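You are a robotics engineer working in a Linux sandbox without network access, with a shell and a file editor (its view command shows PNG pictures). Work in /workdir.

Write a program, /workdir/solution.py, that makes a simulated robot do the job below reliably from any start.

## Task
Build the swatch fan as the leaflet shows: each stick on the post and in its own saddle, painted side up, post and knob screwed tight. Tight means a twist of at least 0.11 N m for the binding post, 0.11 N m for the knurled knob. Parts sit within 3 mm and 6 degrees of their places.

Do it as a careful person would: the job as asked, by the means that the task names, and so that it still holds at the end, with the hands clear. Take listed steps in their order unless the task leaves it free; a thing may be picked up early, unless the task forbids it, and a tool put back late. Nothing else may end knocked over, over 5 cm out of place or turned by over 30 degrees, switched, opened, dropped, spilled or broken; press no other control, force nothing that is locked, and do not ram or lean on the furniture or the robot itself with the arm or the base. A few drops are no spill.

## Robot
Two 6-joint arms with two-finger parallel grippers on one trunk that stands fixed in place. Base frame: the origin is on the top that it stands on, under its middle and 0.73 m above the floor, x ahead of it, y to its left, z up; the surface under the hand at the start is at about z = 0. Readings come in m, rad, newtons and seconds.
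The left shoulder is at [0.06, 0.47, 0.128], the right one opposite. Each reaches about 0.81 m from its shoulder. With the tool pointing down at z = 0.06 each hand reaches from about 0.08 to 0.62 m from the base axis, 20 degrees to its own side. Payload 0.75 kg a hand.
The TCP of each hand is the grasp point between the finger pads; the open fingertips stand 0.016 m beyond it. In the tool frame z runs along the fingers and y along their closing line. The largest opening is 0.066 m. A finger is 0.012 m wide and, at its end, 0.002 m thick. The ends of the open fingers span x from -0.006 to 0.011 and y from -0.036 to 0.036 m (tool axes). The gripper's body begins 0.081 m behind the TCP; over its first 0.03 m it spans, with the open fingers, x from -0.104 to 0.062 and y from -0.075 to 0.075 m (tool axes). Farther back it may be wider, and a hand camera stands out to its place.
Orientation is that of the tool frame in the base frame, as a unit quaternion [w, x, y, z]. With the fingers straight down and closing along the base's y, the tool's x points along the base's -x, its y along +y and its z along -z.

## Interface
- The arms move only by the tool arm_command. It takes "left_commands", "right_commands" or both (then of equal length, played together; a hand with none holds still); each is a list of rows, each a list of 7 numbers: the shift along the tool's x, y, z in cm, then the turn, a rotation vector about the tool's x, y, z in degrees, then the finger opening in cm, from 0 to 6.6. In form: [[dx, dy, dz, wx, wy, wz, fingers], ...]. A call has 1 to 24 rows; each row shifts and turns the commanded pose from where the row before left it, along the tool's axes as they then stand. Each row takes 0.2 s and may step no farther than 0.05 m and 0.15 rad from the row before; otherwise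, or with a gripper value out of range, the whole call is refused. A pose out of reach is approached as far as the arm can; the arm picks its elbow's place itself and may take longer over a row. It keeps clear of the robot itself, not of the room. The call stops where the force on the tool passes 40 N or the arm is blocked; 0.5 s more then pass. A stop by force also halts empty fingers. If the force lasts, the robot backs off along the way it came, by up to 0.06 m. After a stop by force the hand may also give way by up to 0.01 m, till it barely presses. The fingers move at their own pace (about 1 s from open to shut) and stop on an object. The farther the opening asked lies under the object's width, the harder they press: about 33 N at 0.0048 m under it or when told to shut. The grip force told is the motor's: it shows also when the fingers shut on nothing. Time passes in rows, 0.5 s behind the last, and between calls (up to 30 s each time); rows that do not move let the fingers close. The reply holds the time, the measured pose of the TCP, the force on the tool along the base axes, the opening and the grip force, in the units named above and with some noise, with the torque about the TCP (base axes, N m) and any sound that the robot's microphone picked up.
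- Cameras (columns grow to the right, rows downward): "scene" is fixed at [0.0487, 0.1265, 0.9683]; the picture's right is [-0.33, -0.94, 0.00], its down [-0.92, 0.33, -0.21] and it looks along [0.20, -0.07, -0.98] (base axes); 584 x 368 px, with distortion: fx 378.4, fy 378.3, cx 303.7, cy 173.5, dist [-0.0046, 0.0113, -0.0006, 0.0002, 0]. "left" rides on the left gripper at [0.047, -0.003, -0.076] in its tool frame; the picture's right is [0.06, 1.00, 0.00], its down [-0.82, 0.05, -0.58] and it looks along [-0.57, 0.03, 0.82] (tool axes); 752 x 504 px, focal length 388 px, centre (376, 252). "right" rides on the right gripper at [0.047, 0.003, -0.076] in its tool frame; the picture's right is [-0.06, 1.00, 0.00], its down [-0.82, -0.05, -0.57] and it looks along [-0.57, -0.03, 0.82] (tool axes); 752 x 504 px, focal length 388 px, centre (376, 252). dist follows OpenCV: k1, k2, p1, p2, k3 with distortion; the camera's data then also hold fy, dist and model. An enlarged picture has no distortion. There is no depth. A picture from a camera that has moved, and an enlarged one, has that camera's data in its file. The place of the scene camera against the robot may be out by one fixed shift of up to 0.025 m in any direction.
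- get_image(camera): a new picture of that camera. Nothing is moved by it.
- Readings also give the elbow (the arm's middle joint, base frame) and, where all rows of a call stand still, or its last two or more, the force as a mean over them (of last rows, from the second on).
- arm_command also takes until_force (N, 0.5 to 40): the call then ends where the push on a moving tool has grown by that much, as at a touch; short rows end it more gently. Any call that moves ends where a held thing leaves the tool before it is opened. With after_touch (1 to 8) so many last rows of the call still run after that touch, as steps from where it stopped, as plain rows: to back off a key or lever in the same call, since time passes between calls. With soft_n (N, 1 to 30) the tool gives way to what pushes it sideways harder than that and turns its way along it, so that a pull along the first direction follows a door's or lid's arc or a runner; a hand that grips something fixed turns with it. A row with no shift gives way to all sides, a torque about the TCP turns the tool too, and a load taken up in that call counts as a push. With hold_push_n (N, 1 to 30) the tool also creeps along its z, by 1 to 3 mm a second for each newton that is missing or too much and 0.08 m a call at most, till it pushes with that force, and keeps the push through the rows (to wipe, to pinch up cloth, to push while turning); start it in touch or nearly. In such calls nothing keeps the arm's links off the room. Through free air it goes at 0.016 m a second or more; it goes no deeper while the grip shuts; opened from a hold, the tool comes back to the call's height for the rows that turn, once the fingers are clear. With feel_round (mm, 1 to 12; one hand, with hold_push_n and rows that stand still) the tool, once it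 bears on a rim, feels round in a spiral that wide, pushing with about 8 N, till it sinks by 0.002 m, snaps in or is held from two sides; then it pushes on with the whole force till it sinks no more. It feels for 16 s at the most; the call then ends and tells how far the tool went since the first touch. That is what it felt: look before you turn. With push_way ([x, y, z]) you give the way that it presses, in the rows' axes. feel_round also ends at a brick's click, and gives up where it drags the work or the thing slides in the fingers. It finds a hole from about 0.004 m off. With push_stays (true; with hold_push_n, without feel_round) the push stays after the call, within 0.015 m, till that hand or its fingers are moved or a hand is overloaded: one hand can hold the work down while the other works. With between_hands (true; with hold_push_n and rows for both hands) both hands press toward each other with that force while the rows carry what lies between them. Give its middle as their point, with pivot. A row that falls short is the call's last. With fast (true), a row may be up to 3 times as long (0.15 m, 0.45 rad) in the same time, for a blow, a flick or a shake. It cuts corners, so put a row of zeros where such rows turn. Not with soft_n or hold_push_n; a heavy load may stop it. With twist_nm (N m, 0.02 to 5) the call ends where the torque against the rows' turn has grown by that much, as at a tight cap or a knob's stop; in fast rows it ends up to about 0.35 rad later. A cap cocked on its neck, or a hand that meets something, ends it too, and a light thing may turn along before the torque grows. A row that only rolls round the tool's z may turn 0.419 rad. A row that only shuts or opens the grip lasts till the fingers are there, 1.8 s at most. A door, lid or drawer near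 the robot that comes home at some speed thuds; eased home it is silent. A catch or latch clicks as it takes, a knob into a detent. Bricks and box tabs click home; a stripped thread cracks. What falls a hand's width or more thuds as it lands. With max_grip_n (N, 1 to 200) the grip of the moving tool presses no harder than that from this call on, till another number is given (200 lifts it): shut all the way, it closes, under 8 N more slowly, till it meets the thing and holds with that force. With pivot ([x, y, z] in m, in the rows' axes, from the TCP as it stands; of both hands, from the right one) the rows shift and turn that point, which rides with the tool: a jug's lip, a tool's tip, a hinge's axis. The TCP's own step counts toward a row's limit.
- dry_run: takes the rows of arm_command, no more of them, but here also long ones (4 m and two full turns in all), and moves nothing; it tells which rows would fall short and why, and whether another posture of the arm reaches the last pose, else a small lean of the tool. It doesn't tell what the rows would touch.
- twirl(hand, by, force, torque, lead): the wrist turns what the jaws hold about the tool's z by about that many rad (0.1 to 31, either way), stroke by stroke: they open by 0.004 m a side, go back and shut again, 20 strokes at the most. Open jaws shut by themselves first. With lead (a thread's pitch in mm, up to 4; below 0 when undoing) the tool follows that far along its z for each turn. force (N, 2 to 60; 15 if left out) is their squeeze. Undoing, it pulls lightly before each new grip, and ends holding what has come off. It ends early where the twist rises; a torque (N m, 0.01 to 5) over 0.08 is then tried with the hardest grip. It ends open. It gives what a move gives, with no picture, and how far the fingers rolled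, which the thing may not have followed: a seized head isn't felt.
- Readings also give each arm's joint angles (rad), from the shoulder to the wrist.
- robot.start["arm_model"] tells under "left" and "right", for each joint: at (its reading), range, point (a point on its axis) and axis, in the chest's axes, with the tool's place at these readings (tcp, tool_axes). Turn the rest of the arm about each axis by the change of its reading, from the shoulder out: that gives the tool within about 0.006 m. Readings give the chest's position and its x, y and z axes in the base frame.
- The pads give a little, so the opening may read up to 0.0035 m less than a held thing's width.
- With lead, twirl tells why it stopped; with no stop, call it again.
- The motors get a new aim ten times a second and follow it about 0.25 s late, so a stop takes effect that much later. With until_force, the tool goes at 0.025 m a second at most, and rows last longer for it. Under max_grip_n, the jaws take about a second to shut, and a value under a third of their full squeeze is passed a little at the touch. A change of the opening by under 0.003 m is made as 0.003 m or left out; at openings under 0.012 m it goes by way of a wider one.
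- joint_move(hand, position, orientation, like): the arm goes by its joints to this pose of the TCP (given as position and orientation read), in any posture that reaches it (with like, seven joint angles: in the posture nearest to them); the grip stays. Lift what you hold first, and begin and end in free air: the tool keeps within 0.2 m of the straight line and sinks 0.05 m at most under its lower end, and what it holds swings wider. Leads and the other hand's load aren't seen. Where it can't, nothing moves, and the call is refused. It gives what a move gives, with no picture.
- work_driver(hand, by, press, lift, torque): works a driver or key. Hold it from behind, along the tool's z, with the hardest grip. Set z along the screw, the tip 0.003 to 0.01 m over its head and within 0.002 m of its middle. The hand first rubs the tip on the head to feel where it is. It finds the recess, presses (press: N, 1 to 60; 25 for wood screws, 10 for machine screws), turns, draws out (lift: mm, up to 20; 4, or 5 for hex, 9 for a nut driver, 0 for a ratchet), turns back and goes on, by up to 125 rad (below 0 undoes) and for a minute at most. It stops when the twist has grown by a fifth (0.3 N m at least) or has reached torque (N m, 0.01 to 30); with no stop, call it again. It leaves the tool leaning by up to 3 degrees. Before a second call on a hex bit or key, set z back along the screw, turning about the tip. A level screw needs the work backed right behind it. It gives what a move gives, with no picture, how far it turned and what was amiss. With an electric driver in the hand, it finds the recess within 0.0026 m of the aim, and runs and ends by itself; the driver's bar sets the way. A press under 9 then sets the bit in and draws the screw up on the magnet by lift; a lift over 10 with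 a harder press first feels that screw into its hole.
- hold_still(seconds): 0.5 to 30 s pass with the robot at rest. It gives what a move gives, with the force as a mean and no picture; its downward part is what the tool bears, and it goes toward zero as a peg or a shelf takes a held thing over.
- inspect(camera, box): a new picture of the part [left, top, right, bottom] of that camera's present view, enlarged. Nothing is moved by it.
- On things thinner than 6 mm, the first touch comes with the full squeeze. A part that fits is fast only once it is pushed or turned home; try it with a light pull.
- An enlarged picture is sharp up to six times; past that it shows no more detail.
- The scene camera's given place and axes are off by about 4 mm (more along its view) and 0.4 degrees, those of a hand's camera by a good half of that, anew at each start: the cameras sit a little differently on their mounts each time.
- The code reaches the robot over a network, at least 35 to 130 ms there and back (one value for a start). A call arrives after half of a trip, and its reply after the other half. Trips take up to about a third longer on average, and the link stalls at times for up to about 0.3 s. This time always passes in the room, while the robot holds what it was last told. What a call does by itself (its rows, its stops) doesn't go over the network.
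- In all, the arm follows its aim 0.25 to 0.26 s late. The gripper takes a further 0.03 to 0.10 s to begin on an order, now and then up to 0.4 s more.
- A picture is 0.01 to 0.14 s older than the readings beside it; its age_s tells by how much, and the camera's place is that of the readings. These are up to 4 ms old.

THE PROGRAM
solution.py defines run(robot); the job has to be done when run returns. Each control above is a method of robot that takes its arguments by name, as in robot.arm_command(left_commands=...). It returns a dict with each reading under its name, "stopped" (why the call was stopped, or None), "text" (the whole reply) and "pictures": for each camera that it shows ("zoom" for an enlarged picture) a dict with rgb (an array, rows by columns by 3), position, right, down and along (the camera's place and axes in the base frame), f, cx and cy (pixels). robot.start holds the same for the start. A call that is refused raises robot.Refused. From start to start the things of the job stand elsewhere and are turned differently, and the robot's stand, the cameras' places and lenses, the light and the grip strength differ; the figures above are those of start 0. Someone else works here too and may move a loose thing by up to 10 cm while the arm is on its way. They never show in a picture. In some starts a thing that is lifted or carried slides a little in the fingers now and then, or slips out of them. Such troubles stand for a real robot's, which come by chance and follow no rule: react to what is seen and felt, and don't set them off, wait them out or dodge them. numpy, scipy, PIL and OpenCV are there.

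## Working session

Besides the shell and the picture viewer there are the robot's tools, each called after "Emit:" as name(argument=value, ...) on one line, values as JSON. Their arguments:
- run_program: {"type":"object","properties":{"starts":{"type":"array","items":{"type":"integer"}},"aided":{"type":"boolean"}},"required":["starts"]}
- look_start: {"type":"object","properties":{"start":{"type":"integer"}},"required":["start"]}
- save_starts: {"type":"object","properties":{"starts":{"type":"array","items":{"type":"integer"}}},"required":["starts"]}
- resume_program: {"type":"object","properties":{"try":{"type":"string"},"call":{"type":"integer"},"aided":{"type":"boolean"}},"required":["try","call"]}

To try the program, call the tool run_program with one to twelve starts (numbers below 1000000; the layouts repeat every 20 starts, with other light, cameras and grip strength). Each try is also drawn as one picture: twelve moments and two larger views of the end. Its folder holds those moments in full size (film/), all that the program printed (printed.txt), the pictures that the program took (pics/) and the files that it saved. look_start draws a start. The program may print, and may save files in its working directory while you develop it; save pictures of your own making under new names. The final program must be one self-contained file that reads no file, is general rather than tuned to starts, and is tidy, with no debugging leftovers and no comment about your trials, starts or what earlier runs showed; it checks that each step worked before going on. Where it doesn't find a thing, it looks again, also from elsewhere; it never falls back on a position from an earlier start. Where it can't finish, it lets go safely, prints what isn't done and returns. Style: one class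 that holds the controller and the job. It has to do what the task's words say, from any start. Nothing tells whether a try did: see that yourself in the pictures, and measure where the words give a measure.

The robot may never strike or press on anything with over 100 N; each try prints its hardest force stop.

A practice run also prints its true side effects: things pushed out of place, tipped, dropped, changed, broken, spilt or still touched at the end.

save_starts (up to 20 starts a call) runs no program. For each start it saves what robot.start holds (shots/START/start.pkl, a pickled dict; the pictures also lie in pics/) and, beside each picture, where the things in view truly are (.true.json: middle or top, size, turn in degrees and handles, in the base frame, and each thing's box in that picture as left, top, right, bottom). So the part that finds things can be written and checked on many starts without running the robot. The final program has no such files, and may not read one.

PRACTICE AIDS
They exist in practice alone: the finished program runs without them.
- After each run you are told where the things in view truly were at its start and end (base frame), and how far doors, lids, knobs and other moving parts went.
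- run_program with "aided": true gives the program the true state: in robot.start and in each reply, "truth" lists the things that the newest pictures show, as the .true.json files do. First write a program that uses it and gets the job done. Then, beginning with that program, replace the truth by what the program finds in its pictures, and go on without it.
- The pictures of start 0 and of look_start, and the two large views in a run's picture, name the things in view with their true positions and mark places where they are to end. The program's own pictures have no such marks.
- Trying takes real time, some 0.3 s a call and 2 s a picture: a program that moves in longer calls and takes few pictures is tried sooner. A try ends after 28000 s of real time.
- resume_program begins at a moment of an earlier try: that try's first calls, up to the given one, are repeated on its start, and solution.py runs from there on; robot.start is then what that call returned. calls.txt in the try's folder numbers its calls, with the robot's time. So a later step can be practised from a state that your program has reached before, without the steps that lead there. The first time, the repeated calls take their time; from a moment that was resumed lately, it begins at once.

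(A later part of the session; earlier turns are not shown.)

```bash
cd /workdir/dev; cat > o.sh <<'E'
#!/bin/bash
# o.sh run from to : condensed log
awk -v a=$2 -v b=$3 '{n=$1; gsub(/[\[\]]/,"",n); if (n+0>=a && n+0<=b) print}' /workdir/runs/$1/out.txt | grep -v -e colour | sed 's/np.float64//g; s/stopped in row/row/; s/the force on the tool changed by as much as[ a-z]*/force/; s/   */ /g' | cut -c1-${4:-200}
E
chmod +x o.sh; echo S1; ./o.sh 027_start1 605 640;  echo S2; ./o.sh 027_start2 72 140; echo S3;./o.sh 027_start3 72 82; ./o.sh 027_start3 735 770; echo S4; ./o.sh 027_start4 515 536;  ./o.sh 027_start4 650 670; grep -h SOUND ../runs/027*/out.txt | cut -c1-200
```

```text
S1
[605] sight white part 0.58 285 [-0.14 0.3 -0.83 -0.12 -0.91 0.28] fan 0.56 2393 [0.1 0.01 0.15 0.04 0.03 0.11] rel [-0.28 0.2 -0.12 -0.96 0.18] z 53.0
[605] place white [-0.22 0.2 -0.98 -0.12 -0.96 0.18]
[605] plan black ('right', (36.2), 'lean', 0, 'place', array([239., -32., 62.]), -78, 'from', -90)
[611] locate black 0.7 240 [ 0.1 0.37 -0.77 -0. -0. 0.02] [0.46 0.17 1.02] z 13.9
[613] locate black 0.69 298 [-0.12 0.06 0.85 -0. -0.01 0.14] [0.47 0.16 0.91] z 14.8
[618] gripped black 0.015 [-0.19 -0.26 0.86 0.08 -0.09 0.19]
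[624] sight black part 0.62 315 [ 0.01 -0.13 -0.16 -0.04 0.4 0.05] fan 0.48 1474 [ 0.4 -0.03 -0.08 0.01 0.09 0.11] rel [ 2.01 -0.73 -0.02 1.11 0.01] z 93.1
[630] sight black part 0.61 314 [ 0.26 -0.05 -0.24 0.1 -1.32 0.07] fan 0.49 1431 [ 0.06 0.06 0.06 -0. 0.09 -0.07] rel [ 1.01 -0.07 0.08 -0.47 0. ] z 82.4
[632] sight black part 0.61 314 [ 0.05 -0.04 -0.23 0.15 0.07 0.01] fan 0.5 1470 [-0.27 -0.14 0.08 -0.02 0.07 -0.01] rel [-0.36 0.07 0.36 0.86 0.35] z 78.2
[634] sight black part 0.21 305 [ 1.42 0.1 0.57 -0.04 -1.48 0.52] fan 0.48 1455 [ 0.4 0.12 -0.23 -0.02 0.08 -0.16] rel [-0.14 -0.24 0.4 0.03 0.69] z 71.7
[634] Setback with the black: the black has shifted in the fingers
S2
[73] right 7 0.67 0.67 1327 [-1. 0.6 0.1 -0.2 0.2 -0.2]
[75] right 8 0.64 0.64 1181 [-0.5 0.1 0.3 0.2 0. 0.2]
[77] stock {'purple': [223.0, -218.0, 15.0, -92, 0.67], 'black': [258.0, -218.0, 15.0, -91, 0.67], 'red': [188.0, -217.0, 15.0, -90, 0.67], 'brown': [153.0, -215.0, 15.0, -91, 0.67], 'blue': [205.0, 1
[77] plan post False
[77] plan post ('right', (35.2), 'lean', 0, 'place', array([126., -83., 0.]), 40, 'from', 4)
[81] locate post 0.54 208 [0.67 0.26 0.42 0. 0. 0.06] [0.35 0.3 0.71] z 0.8
[83] locate post 0.48 245 [-1.58 -0.63 -1.44 -0. 0. 0.82] [0.38 0.3 0.58] z -0.6
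[87] stop: row 8 (right hand): force[-1.8, -4.1, 0.1] [0.1, -0.05, 0.02]
[89] stop: row 7 (right hand): force[0.2, 0.5, 0.0] [0.03, -0.12, -0.01]
[89] table at 1.8 seen -0.6
[91] gripped post 0.0047 [ 0.27 -0.55 -0.42 0.23 0.16 -0.04]
[98] stop: row 13 (right hand): force[-0.3, -0.8, 0.5] [0.06, -0.1, -0.1]
[100] stop: row 6 (right hand): force[1.2, -3.4, -0.3] [0.12, 0.07, 0.04]
[100] set down [-0.11 0.92 1.56 0.12 -0.09 0.08]
[105] plan post ('right', (38.3), 'lean', -35, 'place', array([122., -71., 2.]), 80, 'from', -140)
[109] locate post 0.62 195 [ 0.26 2.65 1.52 -0. 0. -1.95] [0.34 0.28 0.85] z 1.5
[111] locate post 0.55 250 [-0.09 -0.42 0.26 0. 0. 0.19] [0.37 0.25 0.71] z 1.8
[115] stop: row 8 (right hand): force[0.1, 1.0, -1.6] [0.1, -0.05, -0.03]
[117] stop: row 5 (right hand): force[0.3, 0.4, -1.9] [0.08, -0.09, 0.0]
[117] table at 3.2 seen 1.8
[119] gripped post 0.0051 [-1.18 -0.53 0.45 0.13 -0.25 -0.32]
[126] stop: row 14 (right hand): force[-1.5, 0.0, -2.6] [0.17, -0.1, 0.0]
[128] stop: row 7 (right hand): force[-0.2, 0.0, -2.0] [0.23, -0.04, -0.07]
[130] stop: row 7 (right hand): force[2.2, 0.6, -3.7] [0.26, 0.07, 0.01]
[130] set down [ 2.26 2.14 -0.05 0.75 0.16 -0.75]
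[135] plan post ('left', (39.5), 'lean', 0, 'place', array([191., -35., 12.]), -81, 'from', -80)
[138] Setback with the post: it found no way there; nothing moved
[138] Traceback (most recent call last):
S3
[73] right 7 0.68 0.68 1165 [-0.2 0.1 -0.6 0. 0.2 0. ]
[75] right 8 0.68 0.68 1188 [-0.1 -0.3 -0.3 0.1 0.1 0.1]
[77] stock {'purple': [263.0, -55.0, 15.0, -94, 0.67], 'orange': [261.0, 274.0, 15.0, 87, 0.66], 'black': [299.0, -58.0, 15.0, -93, 0.66], 'white': [226.0, 275.0, 14.0, 88, 0.66], 'green': [155.0, 278
[77] plan post ('left', (16.8), 'lean', -35, 'place', array([122., 121., 2.]), -80, 'from', 35)
[77] plan post ('left', (36.8), 'lean', 20, 'place', array([354., 48., 0.]), -80, 'from', 35)
[81] locate post 0.39 127 [-1.38 -0.87 -0.08 -0. -0. 3.06] [1.24 0.35 2.64] z 0.2
[81] Setback with the post: the post is not where it was
[738] regrip 0.64 [ 0.21 0.4 0.31 -0. -0. -0. ] [ 0.75 -2.88 75.43]
[739] roll 5.19 from 2.59
[744] regrip 0.66 [ 0.94 -0.38 -0.11 0. -0. 0. ] [ 0.57 -3.07 74.73]
[745] roll 5.19 from 2.59
[750] regrip 0.62 [ 0.61 -0.2 -0.53 0. -0. 0. ] [ 0.54 -2.79 73.96]
[751] roll 5.19 from 2.59
[756] regrip 0.61 [ 0.27 -0.16 -0.68 -0. -0. -0. ] [ 0.66 -3.12 73.45]
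[757] roll 5.19 from 2.59
[762] regrip 0.62 [ 0.64 -0.38 -1.22 0. -0. 0. ] [ 0.59 -3.04 72.52]
[763] roll 5.19 from 2.59
[765] stop: row 10 (left hand): the held thing left the tool; the commanded [0.4, -2.5, 1.2] [0.03, 0.09, 0.06]
[765] Setback with the knob: row 10 (left hand): the held thing left the tool; the commanded pose is now the measured one
S4
[520] locate black 0.64 102 [ 0.59 0.35 -1.56 -0. -0. 0.03] [0.68 0.19 2.13] z 13.5
[522] locate black 0.55 133 [-0.32 -0.27 0.5 0. -0. 0.01] [0.76 0.2 1.8 ] z 14.0
[527] gripped black 0.015 [-0.76 -0.38 -0.69 -0.16 -0.05 -0.07]
[529] SOUND ['heard: thud', 'row 2 (right hand): the held thing left the tool; the commanded pose is now the measured one']
[530] stop: row 2 (right hand): the held thing left the tool; the commanded [1.7, 3.2, 2.1] [-0.09, 0.11, 0.03]
[530] Setback with the black: row 2 (right hand): the held thing left the tool; the commanded pose is now the measured one
[651] sight knob part 0.68 129 [-0.51 -0.1 -0.81 0.09 0.53 0.25] fan 0.47 1511 [-0.31 -0.02 -0.71 0. -0.08 0.01] rel [-1.56 -1.61 0.01 0.87 0.38] z 90.7
[656] sight knob part 0.68 128 [ 0.02 -0.02 -0.08 -0.04 0.04 0.34] fan 0.48 1521 [ 0.03 0.02 0.17 -0.01 -0.1 -0.07] rel [ 0.03 -0.68 0.15 0.09 0.35] z 82.0
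[658] sight knob part 0.66 127 [-1.09 0.01 0.26 0.1 0.75 -0.11] fan 0.5 1541 [-0.04 -0.12 -0.29 -0.03 0. 0.17] rel [-0.15 0.08 0.16 0.47 -0.19] z 77.9
[659] roll 2.84 from 0.24
[663] regrip 0.61 [-0.36 0.61 -1.91 -0. 0. 0. ] [ 0.54 3.5 77.71]
[664] roll 5.65 from 3.05
[669] regrip 0.61 [ 1.82 3.61 -1.27 0. 0. 0. ] [ 0.57 3.65 78.26]
[669] Setback with the knob: the right arm cannot reach along a line
[529]   SOUND ['heard: thud', 'stopped in row 2 (right hand): the held thing left the tool; the commanded pose is now the measured one']
```

```bash
cd /workdir; ls; ls dev; wc -l dev/p*.py dev/harness.py; cat dev/mk.sh; cat dev/p1_geom.py dev/p1b_shapes.py
```

```text
dev
pics
runs
shots
solution.py
start0
tmp
cl.py
core.py
db.pkl
dl.py
e1.py
e10.py
e2.py
e3.py
e4.py
e5.py
e6.py
e7.py
e8.py
e9.py
full.py
harness.py
mk.sh
o.sh
p1_geom.py
p1b_shapes.py
p2_vis.py
p2b_find.py
p3_arm.py
p4_job.py
p5_build.py
posts.pkl
scan.pkl
sf.py
sh.py
sight.pkl
st.py
sticks.pkl
t1.py
t10.py
t11.py
t12.py
t13.py
t14.py
t15.py
t16.py
t17.py
t18.py
t19.py
t2.py
t20.py
t21.py
t22.py
t23.py
t24.py
t25.py
t26.py
t27.py
t3.py
t4.py
t5.py
t6.py
t7.py
t8.py
t9.py
tx.py
  132 dev/p1_geom.py
   95 dev/p1b_shapes.py
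  248 dev/p2_vis.py
  102 dev/p2b_find.py
  102 dev/p3_arm.py
  268 dev/p4_job.py
  392 dev/p5_build.py
   62 dev/harness.py
 1401 total
#!/bin/bash
cd /workdir/dev; cat p1_geom.py p1b_shapes.py p2_vis.py p2b_find.py p3_arm.py p4_job.py p5_build.py harness.py > core.py
(cat core.py; if [ -n "$2" ]; then python st.py $2 $3; else echo "STATE = None"; fi; cat $1) > ../solution.py; python -c "compile(open('/workdir/solution.py').read(),'s','exec')"
from itertools import pairwise
from types import SimpleNamespace

import cv2
import numpy as np
from scipy.optimize import least_squares, linear_sum_assignment
from scipy.spatial import ConvexHull, cKDTree
from scipy.spatial.transform import Rotation

MM = 1e-3
DEG = np.pi / 180
OPEN = 66 * MM
JAW_ROOM = 14 * MM              # the fingers open this much wider than a part
STRAIGHTEST_ELBOW = 33 * DEG
CLEAR_HEIGHT = 0.125            # the tool crosses the table no lower than this
HOVER = 50 * MM                 # a part is looked at from this far above its grip
GOOD_PLAN = 20                  # a plan of less merit is weighed against moving the part first
STROKE_END = 2.6                # the wrist's angle at either end of a screwing stroke
LEAD = 1.1 * MM                 # the threads' advance in one turn
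TIGHT = 0.18                    # the twist in N m at which screwing ends


# ------------------------------------------------------------------ poses (4 x 4 matrices)

def pose(place=(0, 0, 0), turn=(0, 0, 0)):
    """The pose with this place and this rotation vector."""
    T = np.eye(4)
    T[:3, :3] = cv2.Rodrigues(np.array(turn, float))[0]
    T[:3, 3] = place
    return T


def at(x=0.0, y=0.0, z=0.0, yaw=0.0):
    return pose((x, y, z), (0, 0, yaw))


def pitched(angle):
    return pose(turn=(0, angle, 0))


def from_axes(place, axes):
    T = pose(place)
    T[:3, :3] = Rotation.from_matrix(np.array(axes, float).T).as_matrix()
    return T


def inverse(T):
    out = np.eye(4)
    out[:3, :3] = T[:3, :3].T
    out[:3, 3] = -T[:3, 3] @ T[:3, :3]
    return out


def apply(T, points):
    return np.asarray(points) @ T[:3, :3].T + T[:3, 3]


def nudged(T, step):
    """T shifted and turned along its own axes."""
    return T @ pose(step[:3], step[3:])


def local_step(A, B):
    """The shift and turn along A's axes that lead from A to B."""
    D = inverse(A) @ B
    sine = np.array([D[2, 1] - D[1, 2], D[0, 2] - D[2, 0], D[1, 0] - D[0, 1]]) / 2
    angle = np.arctan2(norm(sine), (np.trace(D) - 2) / 2)
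    return np.r_[D[:3, 3], sine * angle / max(norm(sine), 1e-12)]


def base_step(A, B):
    """The shift and turn along the base's axes that lead from A to B."""
    return (local_step(A, B).reshape(2, 3) @ A[:3, :3].T).ravel()


def yaw_of(T):
    return np.arctan2(T[1, 0], T[0, 0])


def wrapped(angle):
    return (angle + np.pi) % (2 * np.pi) - np.pi


def norm(v):
    return np.linalg.norm(v, axis=-1)


def cross(a, b):
    return a[..., [1, 2, 0]] * b[..., [2, 0, 1]] - a[..., [2, 0, 1]] * b[..., [1, 2, 0]]


FINGERS_DOWN = pitched(np.pi)


def hand_pose(place, yaw, lean=0.0):
    """Fingers down, the camera looking towards yaw; with lean the fingers point that way too."""
    return at(*place, yaw) @ pitched(-lean) @ FINGERS_DOWN


# ------------------------------------------------------------------ shapes (lists of convex solids)

def solid(corners):
    """The convex hull of these corners (mm), with its faces and the two faces at each edge."""
    corners = np.array(corners, float) * MM
    hull = ConvexHull(corners)
    planes = hull.equations
    edges = np.array([[*np.delete(triangle, k), face, other]
                      for face, (triangle, others) in enumerate(zip(hull.simplices, hull.neighbors))
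                      for k, other in enumerate(others)
                      if other > face and planes[face, :3] @ planes[other, :3] < 0.9999])
    sides = planes[edges[:, 2:]]
    distinct = np.unique(np.round(planes, 5) + 0.0, axis=0, return_index=True)[1]
    return SimpleNamespace(ends=corners[edges[:, :2]], sides=sides, planes=planes[distinct],
                           sharp=(sides[:, 0, :3] * sides[:, 1, :3]).sum(1) < 0.9, frame=np.eye(4))


def placed(shape, T):
    return [SimpleNamespace(**{**vars(part), "frame": T @ part.frame}) for part in shape]


def prism(outline, low, high):
    return solid([(x, y, z) for z in (low, high) for x, y in outline])


def circle(radius, count=24):
    angles = np.arange(count) * 2 * np.pi / count
    return radius * np.c_[np.cos(angles), np.sin(angles)]


def turned(*profile):
    """A round solid from its (radius, height) pairs."""
    return solid([(x, y, z) for radius, z in profile for x, y in circle(radius)])


PLATE_TOP, STUD_TOP, POST_TOP = 12 * MM, 20 * MM, 80 * MM
SADDLES = [at(z=(24 + 3.1 * k) * MM, yaw=(77 - 14 * k) * DEG) for k in range(12)]


def stand_shape():
    """A half-round plate with the stud at the origin and twelve forked saddles round its rim."""
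    rim = [(x, y) for x, y in circle(87.8, 72) if x > -1]
    shape = [prism(rim + [(-27.8, 87.8), (-27.8, -87.8)], 0, 12), turned((3, 12), (3, 18.5), (2, 20))]
    for saddle in SADDLES:
        parts = [prism([(r, t) for r in (74.6, 82.5) for t in (-8.85, 8.85)], 12 - saddle[2, 3] / MM, 0)]
        cheek = (6.2, 0), (6.2, 3.2), (8.5, 6.1), (8.85, 6.1), (8.85, 0)
        parts += [solid([(r, side * t, z) for r in (74.6, 82.5) for t, z in cheek]) for side in (-1, 1)]
        shape += placed(parts, saddle)
    return shape


def stick_shape():
    """The ring's hole is at the origin, the underside at z = 0 and the nail along x."""
    oval = np.sign(circle(1, 20)) * abs(circle(1, 20)) ** 0.6 * (17.8, 8.5)
    nail = solid([(109.7 + x * size, y * size, z) for size, z in ((1, 2), (0.85, 3.5), (0.4, 5.2)) for x, y in oval])
    seam = prism([(x, y) for x in (4.6, 9.5) for y in (-5.5, 5.5)], 2, 3.3)
    seam.ends, seam.sides, seam.sharp = seam.ends[:0], seam.sides[:0], seam.sharp[:0]
    return [turned((8.4, 0), (8.4, 3)), turned((3.7, 3), (3.7, 3.02)), seam, nail,
            prism([(x, y) for x in (6, 94) for y in (-5.75, 5.75)], 0, 3)]


STAND, STICK = stand_shape(), stick_shape()
POST = [turned((11.5, 0), (12.5, 1), (12.5, 11), (11.5, 12)), turned((3, 12), (3, 61)),
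        turned((2.9, 61), (2.9, 66.7), (1.8, 68))]
COLLAR = [turned((11.1, 0), (11.1, 9)), turned((3.7, 9), (3.7, 9.02))]
KNOB = [turned((12.15, 0), (13.15, 1), (13.15, 13), (12.15, 14))]
LYING = at(z=14.2 * MM) @ pitched(99.8 * DEG)       # the post on its side, its tip towards x
LYING_POST = placed(POST, LYING)
FINGERTIP = pose((2.5 * MM, 0, 15.6 * MM))

# A finger's visible edges and its whole outline, in the tool frame, with the jaws shut.
FINGER_EDGES = MM * np.array([[(14.39, 12.12, -10.48), (9.36, 0.14, 15.44)],
                              [(5.8, -0.05, 15.7), (-1.5, -0.17, 15.41)],
                              [(-1.38, -0.05, 14.39), (-15.55, 3.89, -24.93)]])
FINGER_OUTLINE = MM * np.array([(18, 60, -30), (17.4, 18, -23.6), (8.5, 0.3, 15.7), (-2.4, -0.2, 15.4),
                                (-20.9, 5.5, -41.2), (-20, 60, -40)])


def lowest_corner(T):
    """How high the lowest corner of the fingertips is, with the tool at T."""
    return apply(T, MM * np.array([(-1.5, 0, 15.5), (8.5, 0, 15.6)]))[:, 2].min()


def both_fingers(points, opening):
    return [(points + [0, opening / 2, 0]) * [1, side, 1] for side in (-1, 1)]

# The nails in the leaflet's order, lowest first: how light, how red and how blue each is beside its stick.
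NAILS = {"red": (-0.54, 0.7, 0.01), "orange": (-0.26, 0.43, -0.31), "yellow": (-0.28, 0.07, -0.69),
         "green": (-0.34, -0.5, -0.32), "teal": (-0.41, -0.66, 0.06), "blue": (-0.32, -0.2, 0.51),
         "purple": (-0.39, 0.31, 0.59), "pink": (-0.1, 0.39, 0.27), "brown": (-0.58, 0.4, -0.19),
         "grey": (-0.13, -0.13, 0.14), "white": (0.0, -0.02, 0.05), "black": (-0.77, -0.04, 0.13)}

# Every part in the order of building: its shape and its place on the stand.
FAN = {"post": (POST, at(z=PLATE_TOP)),
       **{name: (STICK, SADDLES[k] @ at(z=-0.1 * k * MM) @ pitched(-0.1 * k / 78)) for k, name in enumerate(NAILS)},
       "collar": (COLLAR, at(z=60 * MM)), "knob": (KNOB, at(z=71 * MM))}
SCREWS = "post", "knob"
NAIL_POINTS = MM * np.array([(x, y, 4.5) for x in range(98, 123, 3) for y in range(-4, 5, 2)])


# ------------------------------------------------------------------ grips (poses of the tool in a part's frame)

def pinch(x, lean, height, yaw=0.0):
    """The grip with the fingertips at x and their lowest corner at this height."""
    T = hand_pose((x, 0, 0), yaw, lean) @ inverse(FINGERTIP)
    return at(z=height - lowest_corner(T)) @ T


SCREW_GRIP = pinch(-2 * MM, 0, 2 * MM)


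def round_grips(leans):
    return [(abs(lean) / 5, pinch(0, lean * DEG, 1.5 * MM)) for lean in leans]


def stick_grips(T):
    """Grips across the ring of the stick at T; on its rest the fingertips can go below it."""
    return [(abs(lean) / 5 + yaw, pinch(0, lean * DEG, (-3.5 - abs(lean) / 24 if T[2, 3] > 7 * MM else 0.2) * MM, yaw))
            for yaw in (0, np.pi) for lean in (0, 12, -12, 24, -24)]


def width_of(shape):
    return MM * (16.8 if shape is STICK else 6 if shape is LYING_POST else 22 if shape is COLLAR else 25)


def all_turns(shape, T):
    """The poses that are as good as T for a part of this shape."""
    return [T] if shape is STICK or shape is LYING_POST else [T @ at(yaw=yaw * DEG) for yaw in range(0, 360, 20)]
```

```bash
cd /workdir/dev; cat p4_job.py
```

```text
class Setback(Exception):
    """A step did not work; the robot has to let go, look round and try again."""


class SwatchFan:
    """Controls both arms and builds the fan."""

    def __init__(self, robot):
        self.robot = robot
        self.arms = [make_arm(name, robot.start) for name in ("left", "right")]
        self.stand = None
        self.loose, self.built = {}, []
        self.carried = None
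        self.marks, self.clutter = np.zeros((0, 2)), np.zeros((0, 2))
        self.chance = np.random.default_rng(0)
        self.note(robot.start)

    # -------------------------------------------------------------- readings and moves

    def note(self, reply):
        """Take in a reply's readings; the fine reading of the pose sharpens those of the joints."""
        for arm in self.arms:
            q = np.array(reply[arm.name + "_joint angles"])[JOINTS]
            w, x, y, z = reply[arm.name + "_orientation"]
            read = pose(reply[arm.name + "_position"], Rotation.from_quat([x, y, z, w]).as_rotvec())
            T, jacobian, _ = chain(arm, q)
            weighted = jacobian.T * np.repeat([36, 1], 3)
            arm.q = q + np.linalg.solve(weighted @ jacobian + np.eye(6), weighted @ base_step(T, read))
            arm.hand = true_pose(arm, arm.q)
            arm.opening, arm.twist = reply[arm.name + "_opening"], reply[arm.name + "_ft_torque"][2]
        return reply

    def send(self, arm, rows, **options):
        """Play the rows; tells why the robot stopped short of their end, or None."""
        for first in range(0, len(rows), 24):
            reply = self.note(self.robot.arm_command(**{arm.name + "_commands": rows[first:first + 24]}, **options))
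            if any(w in reply['text'].split('truth')[0] for w in ('thud', 'crack', 'click', 'sound', 'heard')): print('  SOUND', [l for l in reply['text'].split('\n') if not l.startswith(('left', 'right', 'time', 'chest', 'truth'))])  #D
            if reply["stopped"]:
                self.reset_aim(arm)
                print('  stop:', reply["stopped"][:75], reply[arm.name + "_ft_force"], reply[arm.name + "_ft_torque"])  #D
                if not {"until_force", "twist_nm"} & set(options) or "left the tool" in reply["stopped"]:
                    raise Setback(reply["stopped"])
                return reply["stopped"]
        return None

    @staticmethod
    def aim_for(arm, q, way=0):
        """The joint aim that brings the arm to rest at q when its joints come from this way."""
        torque = chain(arm, q)[2]
        return q + (FRICTION + LOAD_FRICTION * abs(torque)) * way - SOFTNESS * torque

    def reset_aim(self, arm):
        """Tell the robot outright what it should aim at, so that rows start from a known pose."""
        arm.aim = self.aim_for(arm, arm.q)
        T = chain(arm, arm.aim)[0]
        x, y, z, w = Rotation.from_matrix(T[:3, :3]).as_quat().tolist()
        self.note(self.robot.joint_move(hand=arm.name, position=T[:3, 3].tolist(), orientation=[w, x, y, z],
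                                        like=np.insert(arm.q, 2, 0).tolist()))

    def drive(self, arm, postures, pace=0.04, **options):
        """Move the joints through these postures, making up for their friction and sag."""
        aims = [arm.aim] + [self.aim_for(arm, q, np.clip((q - before) / 0.002, -1, 1))
                            for before, q in zip([arm.q, *postures], postures)]
        arm.aim = aims[-1]
        return self.send(arm, rows_between(arm, aims, pace), **options)

    def line(self, arm, T, pace=0.02, **options):
        """Move the tool to T along a straight line."""
        step, start = base_step(arm.hand, T), arm.hand
        count = int(max(norm(step[:3]) / 0.01, norm(step[3:]) / 0.1)) + 1
        postures = [arm.q]
        for share in np.arange(1, count + 1) / count:
            between = pose(start[:3, 3] + share * step[:3], share * step[3:]) @ pose(-start[:3, 3]) @ start
            postures.append(posture_for(arm, between, postures[-1]))
            if postures[-1] is None:
                raise Setback(f"the {arm.name} arm cannot reach along a line")
        return self.drive(arm, postures[1:], pace, **options)

    def travel(self, arm, goal):
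        """Go to this posture with the tool on a straight line, turning it as the joints allow."""
        start, end = arm.hand[:3, 3], true_pose(arm, goal)[:3, 3]
        count = int(norm(end - start) / 0.1 + abs(goal - arm.q).max() / 0.8) + 1
        postures = []
        for share in np.arange(1, count) / count:
            q = arm.q + share * (goal - arm.q)
            T = true_pose(arm, q)
            T[:3, 3] = start + share * (end - start)
            straightened = posture_for(arm, T, q)
            postures.append(q if straightened is None or abs(straightened - q).max() > 1 else straightened)
        return self.drive(arm, postures + [goal])

    @staticmethod
    def above(arm, q, height=CLEAR_HEIGHT):
        """The posture that has the tool as at q but up at this height, drawn in if it is out of reach there."""
        T = true_pose(arm, q)
        T[2, 3] = max(T[2, 3], height)
        inwards = np.r_[arm.points[0, :2] - T[:2, 3], 0]
        postures = (posture_for(arm, pose(share * inwards) @ T, q) for share in np.arange(0, 0.3, 0.02))
        return next((posture for posture in postures if posture is not None), q)

    def rise(self, arm):
        if arm.hand[2, 3] < CLEAR_HEIGHT - 0.01:
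            self.travel(arm, self.above(arm, arm.q))

    def go(self, arm, T):
        """Bring the tool to T from above, with the other arm out of the way."""
        goal = posture_for(arm, T)
        if goal is None:
            raise Setback(f"the {arm.name} arm cannot reach the place")
        self.park(self.arms[arm is self.arms[0]])
        self.rise(arm)
        self.travel(arm, self.above(arm, goal))
        if T[2, 3] < CLEAR_HEIGHT:
            self.travel(arm, goal)
        if norm(arm.hand[:3, 3] - T[:3, 3]) > 0.025:
            raise Setback(f"the {arm.name} arm fell short")
        self.reset_aim(arm)

    def settle(self, arm, T, within=0.6 * MM):
        """Correct the tool's pose in small moves till it rests at T, asking a little less each time."""
        for tolerance in within * (1 + np.arange(10) / 8):
            miss = base_step(arm.hand, T)
            if norm(miss * (1, 1, 0.6, 0.05, 0.05, 0.05)) < tolerance:
                return
            self.line(arm, T)
            arm.aim = arm.aim - 0.3 * np.linalg.solve(chain(arm, arm.q)[1], base_step(arm.hand, T))

    def touch_down(self, arm, T, force=9):
        """Go down towards T till something stops the tool; tells how far above T that was."""
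        for _ in range(4):
            before = arm.hand[2, 3]
            if not self.line(arm, T, pace=0.002, until_force=force):
                break
            if before - arm.hand[2, 3] < 0.7 * MM:
                break
        return arm.hand[2, 3] - T[2, 3]

    def roll(self, arm, angle, step, lead=0.0, **options):
        """Turn the tool about its own axis, advancing by lead in each turn."""
        count, advance = int(abs(angle) / step) + 1, lead * angle / (2 * np.pi)
        T, jacobian, _ = chain(arm, arm.aim)
        arm.aim = arm.aim + np.linalg.solve(jacobian, np.r_[advance * T[:3, 2], angle * T[:3, 2]])
        if options: print('  roll', round(angle, 2), 'from', round(arm.q[5], 2))  #D
        return self.send(arm, [[0, 0, advance * 100 / count, 0, 0, angle / count / DEG, arm.jaws * 100]] * count, **options)

    def jaws(self, arm, opening, force=200):
        arm.jaws = opening
        self.send(arm, [[0] * 6 + [opening * 100]], max_grip_n=force)

    def look(self, arm):
        picture = self.robot.get_image(camera=arm.name)["pictures"][arm.name]
        return self.view_of(arm, picture, arm.q, arm.opening)

    @staticmethod
    def view_of(arm, picture, q, opening):
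        hand = true_pose(arm, q)
        view = make_view(picture, hand @ arm.mount, [apply(hand, o) for o in both_fingers(FINGER_OUTLINE, opening)])
        view.source = picture, q, opening
        return view

    def park(self, arm):
        home = hand_pose((0.25, 0.42 * arm.side, 0.3), 0)
        if norm(arm.hand[:3, 3] - home[:3, 3]) > 0.03:
            self.rise(arm)
            self.travel(arm, posture_for(arm, home))

    # -------------------------------------------------------------- calibration

    def survey_poses(self, arm, shift=(0, 0)):
        """Poses high over the table from which the hand's camera sees it all between them."""
        plan = [(0.25, 0.16, -90), (0.2, 0.3, -90), (0.28, 0.04, -90), (0.16, 0.2, 0), (0.3, 0.24, 0),
                (0.2, 0.2, -150), (0.2, 0.14, 60), (0.22, 0.29, 150)]
        poses = [hand_pose((x + shift[0], (y + shift[1]) * arm.side, 0.3), yaw * DEG * arm.side, -20 * DEG) for x, y, yaw in plan]
        return [q for q in (posture_for(arm, T) for T in poses) if q is not None]

    def find_mount(self, arm, views):
        """Find where the camera really sits on the hand, from the fingers' edges in its pictures."""
        found = []
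        for picture, _, opening in (view.source for view in views):
            edges = along_lines(np.concatenate(both_fingers(FINGER_EDGES, opening)), 0.7 * MM)
            view = make_view(picture, np.eye(4), [])
            fit = fit_edges(view, inverse(arm.mount), edges, inverse(arm.mount), [2.5 * MM] * 3 + [0.15 * DEG] * 3,
                            (12, 8, 5, 3, 2, 1.5, 1, 0.7))
            found.append(local_step(arm.mount, inverse(fit.T)))
        arm.mount = nudged(arm.mount, np.median(found, 0))

    def learn_faults(self, sightings):
        """Fit both arms' faults and the stand's place to where the cameras have seen the stand."""
        size = len(FAULT_SIZES)

        def misses(x):
            out = [x[:-3]]
            for arm, q, seen in sightings:
                faults = FAULT_SIZES * x[:size] if arm is self.arms[0] else FAULT_SIZES * x[size:-3]
                miss = local_step(at(x[-3], x[-2], 0, x[-1]), true_pose(arm, q, faults) @ arm.mount @ seen)
                miss = miss / np.repeat([0.5 * MM, 0.15 * DEG], 3) / max(1, norm(seen[:3, 3]) / 0.2) ** 1.5
                out.append(miss / (1 + miss @ miss / 50) ** 0.25)
            return np.concatenate(out)

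        guess = np.r_[np.concatenate([arm.faults / FAULT_SIZES for arm in self.arms]),
                      self.stand[:2, 3], yaw_of(self.stand)]
        x = least_squares(misses, guess, x_scale=np.r_[np.ones(2 * size), 0.01, 0.01, 0.02], ftol=1e-3, max_nfev=12).x
        self.stand = at(x[-3], x[-2], 0, x[-1])
        for arm, faults in zip(self.arms, np.split(x[:-3], 2)):
            arm.faults = FAULT_SIZES * faults
            arm.hand = true_pose(arm, arm.q)

    def stand_poses(self, arm, count=9):
        """Postures, as unlike each other as can be, from which the camera looks at the stand."""
        middle = apply(self.stand, (0.03, 0, 0.02))
        choice = []
        for yaw, height, lean, roll in np.random.default_rng(0).uniform((-125, 0.13, -20, -12), (125, 0.19, 28, 12), (150, 4)):
            T = hand_pose((0, 0, height), yaw * DEG, lean * DEG) @ pose(turn=(roll * DEG, 0, 0))
            camera = T @ arm.mount
            sight = camera[:3, :3] @ (0, 0.08, 1)
            T[:3, 3] += middle - camera[:3, 3] - sight * (middle[2] - camera[2, 3]) / sight[2]
            hand = apply(T, [(0, 0, 0), (0, 0, -0.2)])
            if norm(hand[:, :2]).min() > 0.16 and hand[:, 0].max() < middle[0] + 0.06 and norm(T[:3, 3] - middle) < 0.26:
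                choice.append(posture_for(arm, T))
        choice = np.array([q for q in choice if q is not None]).reshape(-1, 6)
        chosen = [arm.q]
        for _ in range(min(count, len(choice))):
            unlike = norm((choice[:, None] - chosen) * [1, 1, 1, 2, 1, 0.6]).min(1)
            chosen.append(choice[unlike.argmax()])
        return sorted(chosen[1:], key=lambda q: q[5])

    def calibrate(self):
        """Survey the table, find the stand, and learn from it how far the arms' readings are out."""
        for arm in self.arms:
            self.reset_aim(arm)
            self.park(arm)
        sightings, survey = [], []
        for arm in self.arms:
            views = []
            for q in self.survey_poses(arm):
                self.travel(arm, q)
                views.append(self.look(arm))
            self.find_mount(arm, views)
            survey += [(arm, view.source) for view in views]
            for view in (self.view_of(arm, *view.source) for view in views):
                rough = [fit_shape(view, STAND, T, [30 * MM] * 3 + [10 * DEG] * 3, 20 * MM, level=False)
                         for T in scan(table_map([view], PLATE_TOP, 4 * MM), STAND[:1], np.arange(0, 360, 6) * DEG, 4)]
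                fit = hunt_shape(view, STAND, max(rough, key=lambda fit: fit.score).T) if rough else None
                print('first', arm.name, [round(r.score, 2) for r in rough], fit.score, fit.count)  #D
                if fit and fit.score > 0.45 and fit.count > 150:
                    break
            else:
                raise RuntimeError("the stand was not found")
            if self.stand is None:
                self.stand = at(*fit.T[:2, 3], 0, yaw_of(fit.T))
            sightings.append((arm, view.source[1], inverse(view.camera) @ fit.T))
            self.learn_faults(sightings)
            for k, q in enumerate(self.stand_poses(arm)):
                self.travel(arm, q)
                view = self.look(arm)
                fit = fit_shape(view, STAND, self.stand, [10 * MM] * 3 + [4 * DEG] * 3, 20 * MM, level=False)
                s0 = fit.score  #D
                if fit.score < 0.55:
                    fit = hunt_shape(view, STAND, fit.T)
                print(arm.name, k, round(s0, 2), round(fit.score, 2), fit.count, (local_step(self.stand, fit.T) / np.repeat([MM, DEG], 3)).round(1))  #D
                if fit.score > 0.45:
                    sightings.append((arm, arm.q, inverse(view.camera) @ fit.T))
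                    self.learn_faults(sightings)
            self.travel(arm, self.survey_poses(arm)[0])
            self.park(arm)
        self.take_stock([self.view_of(arm, *source) for arm, source in survey])
```

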